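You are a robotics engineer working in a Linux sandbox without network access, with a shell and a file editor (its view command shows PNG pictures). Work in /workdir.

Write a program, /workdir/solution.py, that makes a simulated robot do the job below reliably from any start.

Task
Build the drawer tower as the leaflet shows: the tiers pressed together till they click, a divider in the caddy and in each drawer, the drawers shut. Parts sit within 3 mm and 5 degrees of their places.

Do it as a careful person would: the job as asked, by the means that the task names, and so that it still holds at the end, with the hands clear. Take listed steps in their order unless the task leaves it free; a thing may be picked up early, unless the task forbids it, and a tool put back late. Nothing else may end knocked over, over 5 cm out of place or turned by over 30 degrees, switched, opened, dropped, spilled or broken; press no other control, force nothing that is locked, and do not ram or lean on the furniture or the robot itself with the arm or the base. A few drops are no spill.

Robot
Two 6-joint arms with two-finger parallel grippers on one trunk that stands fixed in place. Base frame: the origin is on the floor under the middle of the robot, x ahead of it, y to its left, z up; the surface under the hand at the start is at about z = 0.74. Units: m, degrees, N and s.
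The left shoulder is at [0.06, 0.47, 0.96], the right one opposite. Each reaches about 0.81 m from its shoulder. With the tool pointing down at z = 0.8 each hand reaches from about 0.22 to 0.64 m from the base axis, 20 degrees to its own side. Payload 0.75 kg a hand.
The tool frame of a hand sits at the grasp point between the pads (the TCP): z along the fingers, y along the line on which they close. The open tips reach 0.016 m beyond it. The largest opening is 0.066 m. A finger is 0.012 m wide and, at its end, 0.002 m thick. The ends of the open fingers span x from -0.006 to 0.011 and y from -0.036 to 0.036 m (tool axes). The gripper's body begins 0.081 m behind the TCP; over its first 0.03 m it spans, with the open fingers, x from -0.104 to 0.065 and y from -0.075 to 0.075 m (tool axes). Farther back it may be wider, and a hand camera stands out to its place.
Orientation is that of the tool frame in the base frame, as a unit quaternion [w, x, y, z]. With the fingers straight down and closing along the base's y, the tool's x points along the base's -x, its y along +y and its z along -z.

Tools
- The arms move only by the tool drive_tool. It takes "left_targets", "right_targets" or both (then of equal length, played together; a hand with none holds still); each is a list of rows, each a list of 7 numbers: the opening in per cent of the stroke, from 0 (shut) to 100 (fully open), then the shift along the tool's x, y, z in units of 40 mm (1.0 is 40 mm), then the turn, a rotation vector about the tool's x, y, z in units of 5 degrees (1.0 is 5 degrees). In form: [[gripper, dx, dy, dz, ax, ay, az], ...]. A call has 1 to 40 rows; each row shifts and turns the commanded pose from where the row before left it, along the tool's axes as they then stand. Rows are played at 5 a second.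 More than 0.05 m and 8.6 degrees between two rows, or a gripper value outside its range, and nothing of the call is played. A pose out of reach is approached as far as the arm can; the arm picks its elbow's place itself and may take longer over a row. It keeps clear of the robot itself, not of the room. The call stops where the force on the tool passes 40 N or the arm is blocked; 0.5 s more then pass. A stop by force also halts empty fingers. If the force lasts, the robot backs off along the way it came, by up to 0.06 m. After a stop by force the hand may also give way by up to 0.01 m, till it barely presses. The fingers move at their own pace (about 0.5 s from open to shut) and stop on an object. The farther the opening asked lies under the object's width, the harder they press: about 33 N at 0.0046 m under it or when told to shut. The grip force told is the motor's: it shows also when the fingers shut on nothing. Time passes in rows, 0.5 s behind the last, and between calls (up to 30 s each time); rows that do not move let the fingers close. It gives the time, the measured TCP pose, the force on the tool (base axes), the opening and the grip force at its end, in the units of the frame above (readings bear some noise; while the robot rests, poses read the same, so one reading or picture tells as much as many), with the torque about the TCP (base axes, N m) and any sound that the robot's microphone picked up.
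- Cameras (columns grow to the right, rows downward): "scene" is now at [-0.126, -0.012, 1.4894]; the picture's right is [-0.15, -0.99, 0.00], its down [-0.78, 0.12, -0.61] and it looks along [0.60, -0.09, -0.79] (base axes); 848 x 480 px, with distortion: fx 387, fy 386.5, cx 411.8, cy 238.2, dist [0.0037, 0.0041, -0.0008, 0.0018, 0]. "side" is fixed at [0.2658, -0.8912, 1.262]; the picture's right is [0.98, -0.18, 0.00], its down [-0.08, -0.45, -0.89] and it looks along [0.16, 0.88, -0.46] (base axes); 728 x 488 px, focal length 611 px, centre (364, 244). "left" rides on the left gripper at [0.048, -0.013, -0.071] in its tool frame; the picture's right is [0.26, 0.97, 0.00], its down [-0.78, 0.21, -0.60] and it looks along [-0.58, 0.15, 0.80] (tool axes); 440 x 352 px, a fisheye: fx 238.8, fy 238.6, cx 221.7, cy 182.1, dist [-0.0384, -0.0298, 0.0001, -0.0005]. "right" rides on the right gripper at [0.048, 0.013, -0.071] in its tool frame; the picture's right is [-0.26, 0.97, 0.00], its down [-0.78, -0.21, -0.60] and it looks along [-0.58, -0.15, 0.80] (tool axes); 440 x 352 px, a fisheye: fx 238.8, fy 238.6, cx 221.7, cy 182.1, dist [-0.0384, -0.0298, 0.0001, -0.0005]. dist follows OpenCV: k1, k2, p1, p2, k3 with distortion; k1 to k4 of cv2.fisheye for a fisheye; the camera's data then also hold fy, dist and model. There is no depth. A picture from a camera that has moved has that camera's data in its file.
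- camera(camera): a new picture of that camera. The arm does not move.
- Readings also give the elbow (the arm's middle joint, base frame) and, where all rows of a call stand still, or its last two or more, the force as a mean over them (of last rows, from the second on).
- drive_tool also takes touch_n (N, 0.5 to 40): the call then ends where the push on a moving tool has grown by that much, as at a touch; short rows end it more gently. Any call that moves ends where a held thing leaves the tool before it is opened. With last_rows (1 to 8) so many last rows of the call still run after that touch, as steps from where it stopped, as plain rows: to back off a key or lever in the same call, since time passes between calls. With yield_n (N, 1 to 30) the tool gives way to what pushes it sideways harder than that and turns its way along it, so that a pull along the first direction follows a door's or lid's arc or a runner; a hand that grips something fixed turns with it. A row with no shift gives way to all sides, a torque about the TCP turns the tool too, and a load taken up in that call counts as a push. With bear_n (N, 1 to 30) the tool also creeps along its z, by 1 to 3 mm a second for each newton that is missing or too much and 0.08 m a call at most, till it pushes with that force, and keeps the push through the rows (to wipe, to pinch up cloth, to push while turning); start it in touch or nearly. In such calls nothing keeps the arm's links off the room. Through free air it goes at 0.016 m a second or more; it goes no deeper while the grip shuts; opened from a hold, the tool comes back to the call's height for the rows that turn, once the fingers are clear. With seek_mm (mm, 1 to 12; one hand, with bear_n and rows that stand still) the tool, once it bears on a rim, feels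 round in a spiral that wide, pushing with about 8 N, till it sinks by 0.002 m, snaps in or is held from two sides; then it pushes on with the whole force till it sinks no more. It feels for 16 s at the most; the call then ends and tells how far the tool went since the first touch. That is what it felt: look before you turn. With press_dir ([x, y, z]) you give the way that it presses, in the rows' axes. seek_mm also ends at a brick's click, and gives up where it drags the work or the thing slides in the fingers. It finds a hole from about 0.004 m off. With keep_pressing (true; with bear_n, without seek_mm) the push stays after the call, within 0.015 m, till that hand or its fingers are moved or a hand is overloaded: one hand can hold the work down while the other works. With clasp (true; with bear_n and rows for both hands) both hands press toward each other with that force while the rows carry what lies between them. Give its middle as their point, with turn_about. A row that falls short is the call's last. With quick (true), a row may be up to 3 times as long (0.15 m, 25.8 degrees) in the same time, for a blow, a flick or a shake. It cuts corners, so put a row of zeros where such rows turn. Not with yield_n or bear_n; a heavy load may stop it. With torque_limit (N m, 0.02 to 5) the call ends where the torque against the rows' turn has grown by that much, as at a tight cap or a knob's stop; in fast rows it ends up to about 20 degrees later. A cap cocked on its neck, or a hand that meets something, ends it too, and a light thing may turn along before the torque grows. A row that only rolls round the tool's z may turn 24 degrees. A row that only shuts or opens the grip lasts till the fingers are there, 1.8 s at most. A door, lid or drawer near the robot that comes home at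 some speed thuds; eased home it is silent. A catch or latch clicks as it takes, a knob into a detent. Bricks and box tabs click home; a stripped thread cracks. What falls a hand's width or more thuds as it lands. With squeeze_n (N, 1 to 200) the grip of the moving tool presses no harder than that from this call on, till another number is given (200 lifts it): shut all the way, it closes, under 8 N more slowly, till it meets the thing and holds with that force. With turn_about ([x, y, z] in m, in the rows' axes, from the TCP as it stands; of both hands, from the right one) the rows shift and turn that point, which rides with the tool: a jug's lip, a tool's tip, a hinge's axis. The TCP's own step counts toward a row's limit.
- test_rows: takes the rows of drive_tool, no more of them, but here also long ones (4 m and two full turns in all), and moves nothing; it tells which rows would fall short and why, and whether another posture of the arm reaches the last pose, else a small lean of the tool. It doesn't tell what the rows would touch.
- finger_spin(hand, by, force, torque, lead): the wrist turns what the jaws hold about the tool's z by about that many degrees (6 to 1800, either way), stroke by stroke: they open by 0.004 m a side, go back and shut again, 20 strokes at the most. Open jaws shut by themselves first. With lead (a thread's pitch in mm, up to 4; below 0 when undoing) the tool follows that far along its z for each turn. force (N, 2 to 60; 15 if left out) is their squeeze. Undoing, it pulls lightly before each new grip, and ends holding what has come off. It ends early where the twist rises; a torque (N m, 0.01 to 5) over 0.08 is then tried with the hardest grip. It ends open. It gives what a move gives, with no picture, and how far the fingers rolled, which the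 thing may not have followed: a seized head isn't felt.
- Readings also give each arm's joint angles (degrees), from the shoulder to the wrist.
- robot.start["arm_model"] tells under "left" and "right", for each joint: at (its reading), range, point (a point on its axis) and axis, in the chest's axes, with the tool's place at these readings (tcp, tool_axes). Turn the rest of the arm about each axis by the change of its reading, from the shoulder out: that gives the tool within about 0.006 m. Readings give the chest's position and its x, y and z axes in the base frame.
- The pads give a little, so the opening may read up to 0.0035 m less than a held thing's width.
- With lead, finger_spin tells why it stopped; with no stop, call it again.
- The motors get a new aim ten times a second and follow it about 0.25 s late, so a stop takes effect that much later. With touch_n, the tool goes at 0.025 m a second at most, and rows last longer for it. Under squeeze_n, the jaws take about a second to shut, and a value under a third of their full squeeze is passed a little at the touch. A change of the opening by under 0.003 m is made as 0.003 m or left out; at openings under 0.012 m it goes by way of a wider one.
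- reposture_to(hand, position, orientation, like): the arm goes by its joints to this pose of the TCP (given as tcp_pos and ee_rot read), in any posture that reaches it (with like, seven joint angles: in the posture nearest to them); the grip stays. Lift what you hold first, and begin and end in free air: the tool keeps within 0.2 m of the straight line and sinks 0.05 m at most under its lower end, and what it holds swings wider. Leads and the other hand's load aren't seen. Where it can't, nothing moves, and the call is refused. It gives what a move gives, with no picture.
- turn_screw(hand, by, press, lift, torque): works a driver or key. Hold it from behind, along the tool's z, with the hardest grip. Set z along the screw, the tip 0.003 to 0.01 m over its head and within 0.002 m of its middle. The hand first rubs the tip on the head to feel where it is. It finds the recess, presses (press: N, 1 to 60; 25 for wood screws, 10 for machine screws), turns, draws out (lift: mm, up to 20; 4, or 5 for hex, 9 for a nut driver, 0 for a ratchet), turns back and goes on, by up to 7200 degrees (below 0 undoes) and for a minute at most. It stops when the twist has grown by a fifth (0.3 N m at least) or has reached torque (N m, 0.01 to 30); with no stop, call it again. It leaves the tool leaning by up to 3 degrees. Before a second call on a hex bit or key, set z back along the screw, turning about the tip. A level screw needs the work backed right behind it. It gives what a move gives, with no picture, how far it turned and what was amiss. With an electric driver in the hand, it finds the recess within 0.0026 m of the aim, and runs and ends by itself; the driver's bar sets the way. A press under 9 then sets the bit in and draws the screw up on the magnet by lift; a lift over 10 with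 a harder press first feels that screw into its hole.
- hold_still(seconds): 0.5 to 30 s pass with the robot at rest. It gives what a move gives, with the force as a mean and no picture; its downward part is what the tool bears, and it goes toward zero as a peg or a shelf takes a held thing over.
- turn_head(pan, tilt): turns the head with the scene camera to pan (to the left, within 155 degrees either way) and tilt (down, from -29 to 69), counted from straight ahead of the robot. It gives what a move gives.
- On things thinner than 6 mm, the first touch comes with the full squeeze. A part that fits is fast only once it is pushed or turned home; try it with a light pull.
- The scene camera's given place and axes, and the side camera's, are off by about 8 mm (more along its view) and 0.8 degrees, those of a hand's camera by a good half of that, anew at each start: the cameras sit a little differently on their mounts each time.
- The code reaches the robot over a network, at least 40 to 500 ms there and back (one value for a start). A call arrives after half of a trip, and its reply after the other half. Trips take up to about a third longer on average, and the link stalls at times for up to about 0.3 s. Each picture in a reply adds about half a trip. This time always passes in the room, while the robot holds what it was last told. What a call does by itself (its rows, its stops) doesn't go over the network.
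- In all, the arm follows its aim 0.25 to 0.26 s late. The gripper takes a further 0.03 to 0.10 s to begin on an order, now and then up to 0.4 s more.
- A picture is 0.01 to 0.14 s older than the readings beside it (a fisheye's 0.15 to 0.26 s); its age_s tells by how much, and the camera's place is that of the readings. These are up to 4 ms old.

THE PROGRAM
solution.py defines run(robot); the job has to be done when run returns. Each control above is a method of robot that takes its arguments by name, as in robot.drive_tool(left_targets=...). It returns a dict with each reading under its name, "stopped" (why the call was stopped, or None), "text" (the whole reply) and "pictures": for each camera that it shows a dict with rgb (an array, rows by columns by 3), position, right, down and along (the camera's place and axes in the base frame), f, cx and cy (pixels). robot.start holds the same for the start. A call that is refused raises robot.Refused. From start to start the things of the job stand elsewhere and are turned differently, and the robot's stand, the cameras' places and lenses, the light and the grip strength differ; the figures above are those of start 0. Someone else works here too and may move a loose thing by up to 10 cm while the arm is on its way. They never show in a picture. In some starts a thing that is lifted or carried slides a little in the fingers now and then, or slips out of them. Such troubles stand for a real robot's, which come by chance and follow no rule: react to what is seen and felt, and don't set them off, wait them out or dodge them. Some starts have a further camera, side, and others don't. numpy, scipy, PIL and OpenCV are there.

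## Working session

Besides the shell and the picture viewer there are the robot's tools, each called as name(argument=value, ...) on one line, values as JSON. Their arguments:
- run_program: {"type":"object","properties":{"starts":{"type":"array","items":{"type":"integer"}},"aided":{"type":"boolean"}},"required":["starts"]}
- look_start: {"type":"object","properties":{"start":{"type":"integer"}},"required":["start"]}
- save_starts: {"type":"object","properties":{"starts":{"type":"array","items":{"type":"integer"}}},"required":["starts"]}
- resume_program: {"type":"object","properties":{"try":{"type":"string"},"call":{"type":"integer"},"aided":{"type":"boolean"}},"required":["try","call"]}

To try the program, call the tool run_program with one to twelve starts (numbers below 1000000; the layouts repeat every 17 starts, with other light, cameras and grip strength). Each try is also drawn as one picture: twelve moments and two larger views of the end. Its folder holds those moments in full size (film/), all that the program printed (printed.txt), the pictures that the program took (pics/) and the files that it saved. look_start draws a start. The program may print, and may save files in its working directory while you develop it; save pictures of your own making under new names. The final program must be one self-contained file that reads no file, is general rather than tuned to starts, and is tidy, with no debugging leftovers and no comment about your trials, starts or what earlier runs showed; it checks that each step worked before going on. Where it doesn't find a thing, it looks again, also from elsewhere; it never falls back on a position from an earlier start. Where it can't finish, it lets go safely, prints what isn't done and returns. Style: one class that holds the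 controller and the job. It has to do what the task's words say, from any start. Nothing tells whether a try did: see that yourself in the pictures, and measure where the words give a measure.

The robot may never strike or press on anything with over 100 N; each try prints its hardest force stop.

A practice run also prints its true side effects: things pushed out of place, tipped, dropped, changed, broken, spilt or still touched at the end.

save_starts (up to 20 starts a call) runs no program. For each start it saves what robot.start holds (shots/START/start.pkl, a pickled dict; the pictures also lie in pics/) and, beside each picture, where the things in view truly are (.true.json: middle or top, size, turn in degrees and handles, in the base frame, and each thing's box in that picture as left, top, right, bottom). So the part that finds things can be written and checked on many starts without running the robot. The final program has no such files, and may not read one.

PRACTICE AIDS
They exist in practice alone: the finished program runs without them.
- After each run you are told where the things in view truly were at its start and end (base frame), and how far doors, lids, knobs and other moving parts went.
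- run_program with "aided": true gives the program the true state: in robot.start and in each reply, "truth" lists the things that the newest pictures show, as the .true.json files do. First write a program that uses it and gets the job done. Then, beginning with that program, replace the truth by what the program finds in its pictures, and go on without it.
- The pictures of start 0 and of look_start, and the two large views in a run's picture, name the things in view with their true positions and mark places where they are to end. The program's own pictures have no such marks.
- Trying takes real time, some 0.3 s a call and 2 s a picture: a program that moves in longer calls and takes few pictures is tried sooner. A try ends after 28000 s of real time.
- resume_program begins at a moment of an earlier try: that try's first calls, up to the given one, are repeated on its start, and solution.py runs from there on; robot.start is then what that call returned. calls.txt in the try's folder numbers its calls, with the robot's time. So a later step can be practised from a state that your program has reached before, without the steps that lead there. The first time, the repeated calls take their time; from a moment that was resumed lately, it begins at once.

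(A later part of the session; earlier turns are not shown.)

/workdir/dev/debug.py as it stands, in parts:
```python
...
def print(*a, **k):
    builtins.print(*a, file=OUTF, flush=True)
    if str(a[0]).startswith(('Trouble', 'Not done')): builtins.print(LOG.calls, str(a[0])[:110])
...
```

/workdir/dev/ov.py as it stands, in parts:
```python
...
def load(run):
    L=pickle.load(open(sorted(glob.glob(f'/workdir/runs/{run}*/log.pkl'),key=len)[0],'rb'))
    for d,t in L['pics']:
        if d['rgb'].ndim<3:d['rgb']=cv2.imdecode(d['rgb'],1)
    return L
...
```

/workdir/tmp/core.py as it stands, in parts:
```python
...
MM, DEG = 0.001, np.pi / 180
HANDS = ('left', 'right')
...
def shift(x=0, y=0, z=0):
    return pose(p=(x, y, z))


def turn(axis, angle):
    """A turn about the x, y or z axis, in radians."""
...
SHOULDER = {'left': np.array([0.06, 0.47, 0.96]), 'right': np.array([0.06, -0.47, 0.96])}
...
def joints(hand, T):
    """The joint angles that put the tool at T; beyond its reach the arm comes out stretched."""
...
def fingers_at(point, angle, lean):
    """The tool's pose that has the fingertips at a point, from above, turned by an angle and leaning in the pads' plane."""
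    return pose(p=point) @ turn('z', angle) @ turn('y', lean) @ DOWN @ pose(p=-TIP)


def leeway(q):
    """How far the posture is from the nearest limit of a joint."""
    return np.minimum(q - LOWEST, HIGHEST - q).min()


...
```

```bash
cd /workdir; cat dev/debug.py; ls dev dev/old shots | head -120 | tr '\n' ' '; cat dev/sub.py dev/sum.sh dev/show.sh
```

```text
# ======== debugging layer (dev only)
import pickle, time, traceback, os, builtins
RESUME = None
OUTF = open('dbg.txt', 'w')
def print(*a, **k):
    builtins.print(*a, file=OUTF, flush=True)
    if str(a[0]).startswith(('Trouble', 'Not done')): builtins.print(LOG.calls, str(a[0])[:110])
np.set_printoptions(precision=2, suppress=True, linewidth=200)
KNAME = {id(k): n for n, k in KINDS.items()}
LOG = Record(pics=[], fits=[], calls=0, tag='', truth=None, moves=[], drives=[], t=0)
_locate, _prepare = locate, prepare
def show6(s): return np.round(s / spread(1, 1), 1)
def prepare(data):
    pic = _prepare(data); pic.index = len(LOG.pics); LOG.pics.append(({**data, 'rgb': cv2.imencode('.jpg', np.asarray(data['rgb'], np.uint8), [cv2.IMWRITE_JPEG_QUALITY, 97, cv2.IMWRITE_JPEG_SAMPLING_FACTOR, cv2.IMWRITE_JPEG_SAMPLING_FACTOR_444])[1]}, LOG.truth)); return pic
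def locate(pic, group, others, guesses, covariance):
    t = time.process_time(); fit = _locate(pic, group, others, guesses, covariance)
    LOG.fits.append(dict(pic=pic.index, group=[(KNAME[id(k)], T) for k, T in group], others=[(KNAME[id(k)], T) for k, T in others],
                         guesses=guesses, cov=covariance, T=fit and fit.T, score=fit and fit.score, size=fit and fit.size, tag=LOG.tag, secs=time.process_time() - t))
    return fit
class Spy:
    def __init__(s, robot): s._r = robot; s.start = robot.start; s.Refused = robot.Refused; LOG.truth = robot.start.get('truth')
    def __getattr__(s, name):
        def call(**k):
            r = getattr(s._r, name)(**k); LOG.calls += 1
            if name == 'camera': LOG.truth = r.get('truth')
            else:
                LOG.t = r.get('t'); LOG.moves.append((LOG.calls, name, k, {a: b for a, b in r.items() if a not in ('pictures', 'truth')}))
                odd = [l for l in r['text'].split('\n') if l and not l.startswith(('left_', 'right_', 't:', 'chest', 'head pan', 'left joints allow', 'right joints allow', 'stops so far'))]
                if odd: print('   !!', LOG.calls, odd)
            return r
        return call
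class Debug(TowerBuilder):
    def truth_error(s, name):
        node = s.nodes[name]; sort = node.sort
        if sort == 'holder': name = s.family(name)[-1]; node = s.nodes[name]; sort = node.sort
        if not LOG.truth or sort == 'holder': return ''
        things = LOG.truth['things'] if isinstance(LOG.truth, dict) else LOG.truth
        if isinstance(things, dict): things = [t for v in things.values() for t in (v['things'] if isinstance(v, dict) else v)]
        c = apply(s.place(name), {'drawer': [0, -.0118, .02], 'shut drawer': [0, -.0118, .02], 'caddy': [0, 0, .0285]}.get(sort, (node.kind.low + node.kind.high) / 2))
        near = [t for t in things if all(w in t['name'] for w in sort.replace('shut', '').split())]
        if not near: return ''
        t = min(near, key=lambda t: np.linalg.norm(c - t['centre'])); m = 180 if 'divider' in sort else 360
        s.terr = (c - t['centre']) * 1e3
        return f"T {np.round((c - t['centre']) * 1e3, 1)} {(heading(s.place(name)) / DEG - t['yaw'] + m / 2) % m - m / 2:.1f} {np.arccos(min(1, s.place(name)[2, 2])) / DEG:.1f}/{t['tilt']}"
    def measure(s, pic, name, *a, **k):
        LOG.tag = name; n = len(LOG.fits); before = s.place(name, pic.camera); sd = np.sqrt(np.diag(s.doubt(name, pic.camera)))
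        s.surprise = 0; ok = super().measure(pic, name, *a, **k)
        print(f"  c{LOG.calls} p{pic.index} f{n} {pic.camera[:5]} {name}: {'ok' if ok else 'NO'}", ' '.join(f"{f['score'] or 0:.2f}/{f['size'] or 0:.0f}" for f in LOG.fits[n:]),
              f's{s.surprise:.0f}', show6(gap(before, s.place(name, pic.camera))), 'sd', show6(sd), s.truth_error(name))
        return ok
    def orient(s, pic, name):
        before = s.nodes[name].lead; T = s.nodes[name].T; super().orient(pic, name)
        if s.nodes[name].lead != before: print(f"  lead {name} {s.nodes[name].lead:.2f}", 'flipped' * bool(abs(T - s.nodes[name].T).max() > 1))
    def drive(s, hand, path, *a, **k):
        arm = s.arms[hand]; before = arm.q, arm.way, arm.aim
        r = super().drive(hand, path, *a, **k)
        LOG.drives.append((LOG.calls, hand, *before, np.array(path), arm.q, arm.way, arm.aim)); return r
    def observe(s, name, target, *a):
        T = super().observe(name, target, *a); e = []
        for n in (name, target if target in TIERS else s.nodes[target].parent):
            s.terr = None; s.truth_error(n); e.append(s.terr)
        print(f'> c{LOG.calls} rel', show6(gap(pose(), T @ (turn('z', np.pi) if T[0, 0] < 0 else pose()))), 'off', None if e[0] is None or e[1] is None else np.round((e[0] - e[1]) @ s.place(target)[:3, :3], 1))
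        return T
    def checkpoint(s, tag):
        print(f'== {tag}: call {LOG.calls} t {LOG.t}')
        state = {k: v for k, v in s.__dict__.items() if k != 'robot' and not callable(v)}
        state['nodes'] = {k: Record(**{**vars(n), 'kind': None}) for k, n in s.nodes.items()}
        pickle.dump(state, open(f'state_{LOG.calls}.pkl', 'wb'))
    def restore(s, path):
        s.__dict__.update(pickle.load(open(path, 'rb')))
        for n in s.nodes.values(): n.kind = KINDS.get(n.sort)
def traced_method(name):
    def method(s, *a, **k):
        if name == 'attempt': s.checkpoint(f'{a[0].__name__} {list(a[1:])}')
        elif name == 'get_clear': s.checkpoint('get_clear')
        else: print(f'- c{LOG.calls} {name}', [x for x in a if isinstance(x, str)])
        return getattr(TowerBuilder, name)(s, *a, **k)
    method.__name__ = name
    return method
STEPS = ('attempt', 'fit_drawer', 'fit_divider', 'stack', 'shut', 'press', 'get_clear', 'find', 'set_down')
for _n in STEPS + ('prod', 'regrip', 'slide_board', 'draw_out', 'finish', 'inspect', 'pick', 'put', 'relocate', 'align', 'release', 'recover'):
    if hasattr(TowerBuilder, _n) and _n not in Debug.__dict__: setattr(Debug, _n, traced_method(_n))
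def run(robot):
    t = time.process_time()
    if RESUME:
        b = Debug.__new__(Debug); b.robot = Spy(robot); b.restore(RESUME); LOG.calls = int(RESUME.split('_')[-1][:-4])
    else: b = Debug(Spy(robot))
    try: experiment(b)
    except Exception: print(traceback.format_exc()[-700:]); builtins.print(traceback.format_exc().splitlines()[-1])
    b.checkpoint('end'); print('cpu', time.process_time() - t, 'pics', len(LOG.pics))
    pickle.dump(LOG.__dict__, open('log.pkl', 'wb'))
def experiment(b): b.build()
dev: ajar.py base.py bench.py bench_make.py build.sh debug.py divbench.py drag.py draws.py dry.py e1.py e2.py e3.py e4.py e5.py f1.py f2.py f3.py fake.py g1.py g2.py g3.py j1.py j2.py meet.py models.py mont.py moves.py old ov.py plan.py prods.py pushes.py rawrel.py resume.sh shape.py show.sh slack.py slides.py src sub.py sum.sh sweep.py tagmont.py tiers.py vis.py  dev/old: src_037  shots: 0 1 10 11 12 13 14 15 16 2 3 4 5 6 7 8 9 def sub(p,*pairs):
    p='/workdir/dev/'+(p if p.startswith('debug') else 'src/'+p); s=open(p).read()
    for a,b in pairs:
        assert a in s,(p,a); s=s.replace(a,b)
    open(p,'w').write(s)
def between(p,a,b,new):
    p='/workdir/dev/src/'+p; s=open(p).read(); i=s.index(a); j=s.index(b,i) if b else len(s)
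    open(p,'w').write(s[:i]+new+s[j:])
#!/bin/bash
# sum.sh RUN [from] -> only the notable lines
/workdir/dev/show.sh $1 "$2" | grep -E '^(==|>|Trouble|Not done|[A-Za-z]*Error|cpu)|NO |!!| s([3-9][0-9]|[0-9]{3,}) '
#!/bin/bash
# show.sh RUN [from-pattern] -> compact dbg.txt
f=$(ls -d /workdir/runs/$1* | head -1)/dbg.txt; if [ -n "$2" ]; then sed -n "/$2/,\$p" $f; else cat $f; fi | sed -E 's/ sd \[[^]]*\]//; s/\[ +/[/g; s/ +/ /g; s/\. / /g; s/\.\]/]/g; s/-0 /0 /g; s/ (divider|casing)//g; s/holder of /H-/' | cut -c1-${W:-170}
```

```bash
cd /workdir; cat > tmp/far.py <<'EOF'
import sys,json,glob; sys.path.insert(0,'tmp')
from core import *
np.set_printoptions(precision=3,suppress=True,linewidth=200)
for L in range(17):
    f=sorted(glob.glob(f'shots/{L}/pics/*scene*.true.json'))[0]
    d=json.load(open(f)); things=d['things'] if isinstance(d,dict) else d
    ds=[t for t in things if 'purple' in t['name']]
    b=[t for t in things if 'board' in t['name'] or 'mat' in t['name']]
    out=[]
    for t in sorted(ds,key=lambda t:t['centre'][0]):
        T=shift(*t['centre'][:2],0.753)@turn('z',t['yaw']*DEG)
        res={}
        for hand in HANDS:
            best=max((leeway(joints(hand,T@fingers_at(np.array([x,0,18])*MM,fl*DEG,le*DEG)))/DEG,x,le) for x in (-25,0,25) for fl in (0,180) for le in range(-70,71,10))
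            res[hand]=best
        v=T[:2,3]-SHOULDER['left'][:2]
        out.append(f"({t['centre'][0]:.3f},{t['centre'][1]:.3f}) y{t['yaw']:.0f} r{np.linalg.norm(v):.3f} L{res['left'][0]:.0f}/{res['left'][2]} R{res['right'][0]:.0f}")
    print(L,[ (np.round(x['centre'][:2],3).tolist(),round(x['yaw'])) for x in b][:1], ' | '.join(out[-2:]))
EOF
python tmp/far.py; python -c "
import json,glob
d=json.load(open(sorted(glob.glob('/workdir/shots/11/pics/*scene*.true.json'))[0]))
for t in (d['things'] if isinstance(d,dict) else d): print({k:v for k,v in t.items() if k!='box'})"
```

```text
0 [([0.43, -0.02], -102)] (0.548,0.114) y-102 r0.604 L8/-30 R-7 | (0.595,0.104) y-102 r0.648 L-16/-50 R-25
1 [([0.451, -0.026], -100)] (0.565,0.111) y-100 r0.620 L5/30 R-15 | (0.612,0.103) y-100 r0.663 L-25/70 R-25
2 [([0.46, -0.038], -104)] (0.582,0.092) y-104 r0.644 L-12/-50 R-10 | (0.629,0.080) y-104 r0.690 L-25/70 R-25
3 [([0.435, 0.055], -87)] (0.514,0.215) y-87 r0.521 L27/20 R-25 | (0.562,0.217) y-87 r0.562 L19/-30 R-25
4 [([0.507, 0.016], -92)] (0.601,0.167) y-92 r0.620 L6/30 R-25 | (0.649,0.165) y-92 r0.663 L-25/70 R-25
5 [([0.452, 0.082], -98)] (0.559,0.224) y-98 r0.556 L17/-20 R-25 | (0.607,0.218) y-98 r0.602 L5/20 R-25
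6 [([0.463, 0.035], -93)] (0.560,0.185) y-93 r0.576 L16/-30 R-25 | (0.608,0.182) y-93 r0.619 L5/30 R-25
7 [([0.45, 0.022], -89)] (0.535,0.179) y-89 r0.557 L21/-30 R-25 | (0.583,0.180) y-89 r0.598 L13/30 R-25
8 [([0.481, 0.042], -87)] (0.562,0.201) y-87 r0.570 L19/-30 R-25 | (0.610,0.203) y-87 r0.611 L9/30 R-25
9 [([0.488, 0.022], -89)] (0.573,0.178) y-89 r0.590 L15/30 R-25 | (0.621,0.179) y-89 r0.632 L4/-40 R-25
10 [([0.495, 0.025], -90)] (0.583,0.180) y-90 r0.598 L12/30 R-25 | (0.631,0.180) y-90 r0.640 L-0/-40 R-25
11 [([0.493, -0.032], -102)] (0.611,0.102) y-102 r0.663 L-25/70 R-25 | (0.658,0.092) y-102 r0.707 L-25/70 R-25
12 [([0.499, -0.011], -97)] (0.606,0.132) y-97 r0.642 L-3/-40 R-25 | (0.654,0.126) y-97 r0.686 L-25/70 R-25
13 [([0.437, -0.01], -99)] (0.548,0.130) y-99 r0.595 L12/-30 R-15 | (0.595,0.122) y-99 r0.638 L-3/-40 R-25
14 [([0.43, -0.027], -98)] (0.539,0.114) y-98 r0.597 L12/-30 R-8 | (0.586,0.108) y-98 r0.639 L0/-40 R-25
15 [([0.469, 0.023], -100)] (0.582,0.161) y-100 r0.607 L6/-30 R-25 | (0.630,0.153) y-100 r0.652 L-25/70 R-25
16 [([0.377, 0.071], -88)] (0.459,0.230) y-88 r0.466 L32/0 R-25 | (0.507,0.232) y-88 r0.506 L28/20 R-25
{'name': 'small cream drawer', 'centre': [0.415, 0.148, 0.773], 'size': [0.09, 0.13, 0.04], 'yaw': 171.0, 'tilt': 0, 'foot_top_z': [0.753, 0.793]}
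{'name': 'low purple divider', 'centre': [0.564, 0.112, 0.767], 'size': [0.077, 0.003, 0.029], 'yaw': -102.0, 'tilt': 0, 'foot_top_z': [0.753, 0.782]}
{'name': 'small cream drawer', 'centre': [0.484, 0.336, 0.773], 'size': [0.09, 0.13, 0.04], 'yaw': -157.0, 'tilt': 0, 'foot_top_z': [0.753, 0.793]}
{'name': 'low purple divider', 'centre': [0.611, 0.102, 0.767], 'size': [0.077, 0.003, 0.029], 'yaw': -102.0, 'tilt': 0, 'foot_top_z': [0.753, 0.782]}
{'name': 'small cream drawer', 'centre': [0.616, 0.248, 0.773], 'size': [0.09, 0.13, 0.04], 'yaw': -14.0, 'tilt': 0, 'foot_top_z': [0.753, 0.793]}
{'name': 'low purple divider', 'centre': [0.658, 0.092, 0.767], 'size': [0.077, 0.003, 0.029], 'yaw': -102.0, 'tilt': 0, 'foot_top_z': [0.753, 0.782]}
{'name': 'tall yellow divider', 'centre': [0.549, -0.202, 0.776], 'size': [0.085, 0.003, 0.046], 'yaw': -102.0, 'tilt': 0, 'foot_top_z': [0.753, 0.799]}
{'name': 'pink casing', 'centre': [0.385, -0.339, 0.778], 'size': [0.092, 0.116, 0.051], 'yaw': 107.0, 'tilt': 0, 'foot_top_z': [0.753, 0.804]}
{'name': 'teal casing', 'centre': [0.396, -0.095, 0.778], 'size': [0.092, 0.116, 0.051], 'yaw': 159.0, 'tilt': 0, 'foot_top_z': [0.753, 0.804]}
{'name': 'white brush caddy', 'centre': [0.543, -0.416, 0.786], 'size': [0.092, 0.116, 0.067], 'yaw': -103.0, 'tilt': 0, 'foot_top_z': [0.753, 0.82]}
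{'name': 'grey work board', 'centre': [0.493, -0.032, 0.752], 'size': [0.74, 0.33, 0.025], 'yaw': -102.0, 'tilt': 0, 'foot_top_z': [0.74, 0.765]}
{'name': 'white casing', 'centre': [0.537, -0.041, 0.778], 'size': [0.092, 0.116, 0.051], 'yaw': -102.0, 'tilt': 0, 'foot_top_z': [0.753, 0.804]}
```

```bash
cd /workdir; ls shots/11/pics; ls runs | tail -8; cat runs/038_start79/printed.txt | tail -5; grep '>>> slide' runs/038_start79/dbg.txt | head -40
```

```text
000_left.json
000_left.png
000_left.true.json
000_right.json
000_right.png
000_right.true.json
000_scene.json
000_scene.png
000_scene.true.json
000_side.json
000_side.png
000_side.true.json
037_start79
037_start80
037_start81
037_start83
038_start70
038_start72
038_start79
038_start83
need 0.096 then 0.004 [-24.2 -56.9   0.5  -0.    0.    6.6]
RuntimeError: the purple divider 3 is not where it should be
>>> slide [ 0.24  0.11 -2.42  1.21  0.23  0.29] [26.1, -15.6, -5.3] 0.0195
>>> slide [-1.3   5.68 -2.17  0.53 -0.04 -0.07] [27.0, -15.8, -6.2] 0.0193
>>> slide [-2.18  9.46 -2.69  0.52  0.08 -0.36] [28.1, -16.2, -4.3] 0.0193
>>> slide [-3.76 13.14 -3.04  0.18  0.38 -0.73] [21.5, -13.9, -5.8] 0.0193
>>> slide [-5.16 17.04 -3.29  0.21  0.41 -0.86] [13.9, -12.1, -2.9] 0.0193
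>>> slide [-6.81 22.76 -4.44 -0.09  0.06 -0.72] [25.8, -17.9, -3.5] 0.0196
>>> slide [-8.63 27.2  -4.74  0.04  0.14 -0.17] [25.2, -18.6, -3.7] 0.0196
>>> slide [-10.38  32.19  -5.55   0.24   0.25   0.16] [25.5, -17.6, -3.5] 0.0199
>>> slide [-12.53  37.27  -6.34   0.08   0.2    0.48] [24.7, -18.9, -0.3] 0.0201
>>> slide [-14.44  42.21  -6.94  -0.1    0.33   0.15] [22.0, -18.7, 0.8] 0.0203
>>> slide [-16.1   47.11  -7.43  -0.01  -0.16   0.26] [21.3, -18.4, 0.3] 0.0204
>>> slide [-17.82  51.55  -8.29   0.07   0.11   0.47] [22.7, -19.4, -0.3] 0.0206
>>> slide [-19.31  55.49  -8.81   0.23   0.21   0.03] [21.9, -20.1, 0.7] 0.0206
>>> slide [-20.65  59.18  -9.07   0.15   0.32   0.04] [20.4, -20.6, 0.7] 0.0206
>>> slide [-22.83  64.82  -9.76  -0.17   0.13   0.32] [19.8, -22.0, 0.9] 0.0208
>>> slide [-25.38  69.46 -10.56   0.01   0.06   0.71] [19.8, -22.8, 2.5] 0.0211
>>> slide [-27.13  75.04 -11.5   -0.06   0.13   0.4 ] [19.4, -23.2, 2.7] 0.0211
>>> slide [-29.43  78.06 -12.33   0.05   0.21   0.35] [17.2, -21.9, 3.2] 0.0213
>>> slide [-33.77  83.61 -13.93  -0.21   0.04   0.24] [16.0, -21.3, 6.5] 0.0215
```

```bash
cd /workdir; grep -n -i -B1 -A22 'def push_out\|def draw_out' dev/old/src_037/*.py | cut -d- -f3- | cut -c1-190 | head -70; grep -n -i askew dev/old/src_037/*.py | cut -c1-220; grep -l -i askew dev/*.py tmp/*.py
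```

```text
dev/old/src_037/5_handling.py:145:    def push_out(self, name, way):
        """Pushes a divider out of the end of its slot, in which it would jam if taken askew, making up for any shortfall."""
        length, _, height = self.nodes[name].kind.high
        tool, aim = self.prodding(name, [0, 0, height - 3 * MM] - length * way, way, self.in_slot(name) + 6 * MM), None
        for _ in range(4 if tool else 0):
            self.travel('left', self.posture('left', tool(-RUN_UP, 30 * MM)), STROKE)
            self.expect('left', name)
            if self.in_slot(name) < -2.5 * MM:
                break
            aim = -6 * MM - (0 if aim is None else 0.8 * min(self.in_slot(name) - aim, 15 * MM))
            self.prod(name, tool, way, self.in_slot(name) - aim)

    def release(self, name, parent, height):
        """Lets go of a part that stands at that height in its new parent's axes, and draws the hand away."""
        hand = self.nodes[name].parent
        self.lay_flat(name, parent, height)
        self.set_grip(hand, RELEASE_OPEN)
        self.withdraw(hand)

    def withdraw(self, hand, distance=50 * MM):
        self.glide(hand, self.place(hand) @ shift(z=-distance), 10 * MM)
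        self.resync(hand)

dev/old/src_037/5_handling.py:7:        A divider that stands free may also be taken askew, and comes square as the fingers shut.
dev/old/src_037/5_handling.py:13:                askew = cant != 0
dev/old/src_037/5_handling.py:14:                depth = 11 if askew or node.sort == 'purple divider' else 21
dev/old/src_037/5_handling.py:18:                                      askew=askew, cost=0.15 * min(rank, 3) + (lean / 30)**2 + 2.4 * askew + (cant / 25)**2))
dev/old/src_037/5_handling.py:63:            opening = self.set_grip(hand, 0, 6 if choice.askew else 1)
dev/old/src_037/5_handling.py:86:        self.lift(name, choice.hand, choice.hold, 5 if choice.askew else 2.3)
dev/old/src_037/5_handling.py:87:        if choice.askew:
dev/old/src_037/5_handling.py:146:        """Pushes a divider out of the end of its slot, in which it would jam if taken askew, making up for any shortfall."""
dev/old/src_037/5_handling.py:257:        alike = [grip for grip in self.all_grips(name, (hand,)) if not grip.askew and grip.hold[1, 1] * side > 0]
dev/old/src_037/6_job.py:160:        """Takes a divider so that it can go one of these ways; if it is too far off for a square pinch, then askew."""
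dev/old/src_037/6_job.py:162:        square = [grip for grip in wanted if not grip.askew]
dev/old/src_037/6_job.py:164:        if self.in_slot(name) > 0 and (not options or options[0].askew):
tmp/core.py
tmp/ed1.py
tmp/ed3.py
```

View /workdir/shots/11/pics/000_scene.png

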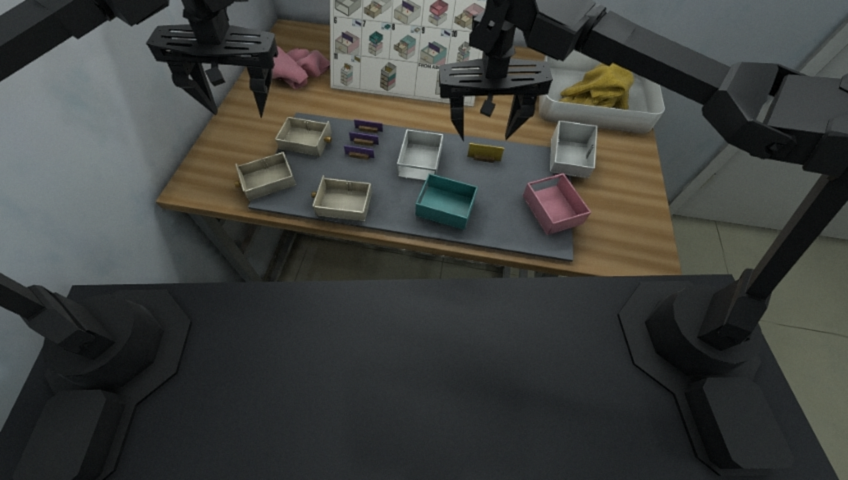

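```bash
cd /workdir; cat dev/moves.py; for s in 79 83; do grep -n 'slide_board\|== take' runs/038_start$s/dbg.txt; done; c=$(grep 'slide_board' runs/038_start79/dbg.txt | head -1 | sed -E 's/- c([0-9]+).*/\1/'); python dev/moves.py 038_start79 $c $((c+30)) | cut -c1-200
```

```text
"""moves.py RUN a b -> readings of the moves between two calls"""
import pickle,glob,sys,numpy as np
np.set_printoptions(precision=0,suppress=True,linewidth=200)
L=pickle.load(open(sorted(glob.glob(f'/workdir/runs/{sys.argv[1]}*/log.pkl'),key=len)[0],'rb'))
for c,n,k,r in L['moves']:
    if int(sys.argv[2])<=c<=int(sys.argv[3]):
        h='left' if 'left_targets' in k else 'right'; q=np.array(r[h+'_joint angles'])[[0,1,3,4,5,6]]
        print(c,h[0],len(k.get(h+'_targets',[])),*[f'{a}={b}' for a,b in k.items() if 'targets' not in a],np.array(r[h+'_tcp_pos'])*1e3,q,'o',round(r[h+'_opening']*1e3,1),'F',np.array(r[h+'_force']),r.get('heard') or '',(r['stopped'] or '')[:30])
49:== take: call 33 t 119.2
50:- c33 slide_board []
44:== take: call 33 t 113.0
45:- c33 slide_board []
34 l 39 [567. 119. 810.] [ 28.  63.  36.  21.  75. 105.] o 42.0 F [-19.  10.   2.]  
35 l 4 [566. 118. 782.] [ 28.  64.  39.  22.  70. 103.] o 42.0 F [ 2. -2.  4.]  
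36 l 1 [568. 118. 772.] [ 28.  65.  39.  22.  69. 102.] o 41.4 F [ 8. -3. 10.]  
37 l 1 [568. 117. 772.] [ 28.  65.  39.  23.  69. 102.] o 41.5 F [14. -6.  8.]  
38 l 1 [568. 117. 772.] [ 28.  65.  40.  23.  69. 102.] o 19.3 F [ 7. -1. 10.]  
39 l 3 [567. 118. 773.] [ 28.  64.  42.  22.  66. 102.] o 19.5 F [ 26. -16.  -5.]  
40 l 3 [562. 120. 773.] [ 28.  62.  44.  22.  66. 102.] o 19.3 F [ 27. -16.  -6.]  
41 l 3 [559. 122. 773.] [ 28.  61.  47.  22.  65. 102.] o 19.3 F [ 28. -16.  -4.]  
42 l 3 [556. 124. 773.] [ 28.  60.  49.  23.  64. 101.] o 19.3 F [ 22. -14.  -6.]  
43 l 3 [552. 127. 772.] [ 28.  59.  51.  23.  63. 101.] o 19.3 F [ 14. -12.  -3.]  
44 l 3 [547. 130. 773.] [ 28.  58.  54.  23.  62. 100.] o 19.6 F [ 26. -18.  -4.]  
45 l 3 [543. 132. 772.] [28. 56. 57. 23. 61. 99.] o 19.6 F [ 25. -19.  -4.]  
46 l 3 [538. 135. 772.] [28. 55. 59. 24. 60. 98.] o 19.9 F [ 26. -18.  -4.]  
47 l 3 [534. 139. 772.] [28. 54. 62. 24. 59. 97.] o 20.1 F [ 25. -19.  -0.]  
48 l 3 [529. 142. 772.] [28. 53. 64. 24. 58. 97.] o 20.3 F [ 22. -19.   1.]  
49 l 3 [525. 144. 772.] [28. 52. 66. 24. 57. 97.] o 20.4 F [ 21. -18.   0.]  
50 l 3 [521. 147. 772.] [28. 51. 68. 25. 56. 96.] o 20.6 F [ 23. -19.  -0.]  
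51 l 3 [517. 150. 772.] [28. 50. 70. 25. 55. 96.] o 20.6 F [ 22. -20.   1.]  
52 l 3 [514. 152. 772.] [28. 49. 71. 25. 54. 95.] o 20.6 F [ 20. -21.   1.]  
53 l 3 [509. 155. 772.] [28. 48. 73. 25. 54. 94.] o 20.8 F [ 20. -22.   1.]  
54 l 3 [505. 159. 771.] [28. 47. 75. 26. 52. 94.] o 21.1 F [ 20. -23.   2.]  
55 l 3 [500. 162. 771.] [28. 46. 77. 26. 52. 93.] o 21.1 F [ 19. -23.   3.]  
56 l 3 [497. 165. 771.] [28. 46. 79. 26. 51. 92.] o 21.3 F [ 17. -22.   3.]  
57 l 3 [493. 171. 771.] [27. 45. 81. 26. 50. 92.] o 21.5 F [ 16. -21.   6.]  
58 l 6 [492. 170. 772.] [27. 45. 81. 27. 50. 93.] o 21.0 F [ 9. -4. -8.]  
59 l 1 [492. 170. 772.] [27. 45. 81. 27. 50. 92.] o 42.0 F [ 6. -4. -6.]  
60 l 7 [490. 172. 818.] [27. 39. 81. 25. 56. 95.] o 42.0 F [ 2. -2. -8.]  
61 l 28 [ 328.  441. 1085.] [  7. -27. 113.  -1.  78.   7.] o 42.0 F [ 7. -1.  3.]  
```

```bash
cd /workdir; ls -d runs/034* | tr '\n' ' '; r=$(ls -d runs/034* | head -1); grep -n 'pick.*purple' -A3 $r/dbg.txt | cut -c1-110 | tail -12; cat dev/ov.py | head -30
```

```text
runs/034_start51 runs/034_start52 runs/034_start53 runs/034_start54 runs/034_start55 runs/034_start59 runs/034_start61 runs/034_start62 runs/034_start63 runs/034_start64 runs/034_start66 runs/034_start67 102-  c105 p34 f116 left  purple divider 1: ok 0.81/26 s0 [-0.9 -0.9 -0.  -0.3  0.1  0.1] sd [1.6 1.6 2.8 1.1 
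103-  c115 p35 f117 right white casing: ok 0.77/95 s1 [ 1.2  0.4 -0.5 -0.  -0.2  0.3] sd [3.8 2.9 4.  0.4 0.6 
--
193:- c247 pick ['purple divider 2']
194-  c249 p64 f177 left  purple divider 2: ok 0.79/20 s0 [-0.2  0.2 -0.4 -0.1 -0.   1. ] sd [2.8 3.2 3.8 1.2 
195-  c251 p65 f178 left  purple divider 2: ok 0.73/22 s0 [-0.2  0.2 -0.8  0.  -0.  -0. ] sd [1.9 1.4 2.6 1.  
196-  c263 p66 f179 right white casing: ok 0.69/127 0.69/127 s2 [ 2.6  1.5 -0.7  0.5 -0.2  0.1] sd [3.7 2.6 3.
--
282:- c397 pick ['purple divider 3']
283-  c399 p96 f244 left  purple divider 3: ok 0.71/17 s0 [ 1.4  0.1 -0.8 -0.  -0.1  0.2] sd [6.2 3.3 4.  1.5 
284-  c401 p97 f245 left  purple divider 3: ok 0.71/20 s0 [-0.3  0.6 -1.   0.4 -0.  -0.1] sd [2.  1.7 2.8 1.3 
285-- c407 draw_out ['purple divider 3', 'left']
"""ov.py RUN f1 f2 ... [-z zoom] [-r refit with current code] [-raw] -> tmp/ov.png: fits overlaid, cropped."""
import sys,pickle,glob,numpy as np,cv2
sys.path.insert(0,'/workdir/tmp')
from core import *
def load(run):
    L=pickle.load(open(sorted(glob.glob(f'/workdir/runs/{run}*/log.pkl'),key=len)[0],'rb'))
    for d,t in L['pics']:
        if d['rgb'].ndim<3:d['rgb']=cv2.imdecode(d['rgb'],1)
    return L
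def kinds(l):return [(KINDS[k],T) for k,T in l]
def refit(L,i):
    f=L['fits'][i];return locate(prepare(L['pics'][f['pic']][0]),kinds(f['group']),kinds(f['others']),f['guesses'],f['cov'])
def tile(L,i,size=420,re=False,raw=False,pad=25):
    f=L['fits'][i];pic=prepare(L['pics'][f['pic']][0]);T=f['T'] if f['T'] is not None else f['guesses'][0];sc=f['score']
    if re:
        r=refit(L,i);T,sc=(r.T,r.score) if r else (T,0)
    bodies=[(k.fine,T@l) for k,l in kinds(f['group'])]+[(k.fine,l) for k,l in kinds(f['others'])]
    fo=trace(pic,bodies,len(f['group']),3)
    uv=fo.uv if fo else project(pic,T[None,:3,3])
    lo,hi=uv.min(0)-pad,uv.max(0)+pad;c=(lo+hi)/2;z=size/(hi-lo).max()
    M=np.array([[z,0,size/2-z*c[0]],[0,z,size/2-z*c[1]]])
    img=np.clip(pic.rgb*(150/pic.level),0,255).astype(np.uint8)
    im=cv2.warpAffine(img[...,::-1].copy(),M,(size,size),flags=cv2.INTER_CUBIC)
    if fo and not raw:
        for p,s in zip(uv,fo.score[:,6]):
            cv2.circle(im,tuple(np.rint((M@[*p,1])*8).astype(int)),9,(0,255,0) if s>.45 else (0,0,255),-1,cv2.LINE_AA,3)
    cv2.putText(im,f"f{i} p{f['pic']} {f['tag'][-16:]} {sc or 0:.2f}",(3,14),0,.45,(0,255,255),1,cv2.LINE_AA)
    return im
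def sheet(ts,cols=3,name='ov'):
    ts=ts+[np.zeros_like(ts[0])]*(-len(ts)%min(cols,len(ts)))
```

```bash
cd /workdir; python dev/ov.py 034_start51 p64 p65 p96 p97 245 245r
```

```text
(no output)
```

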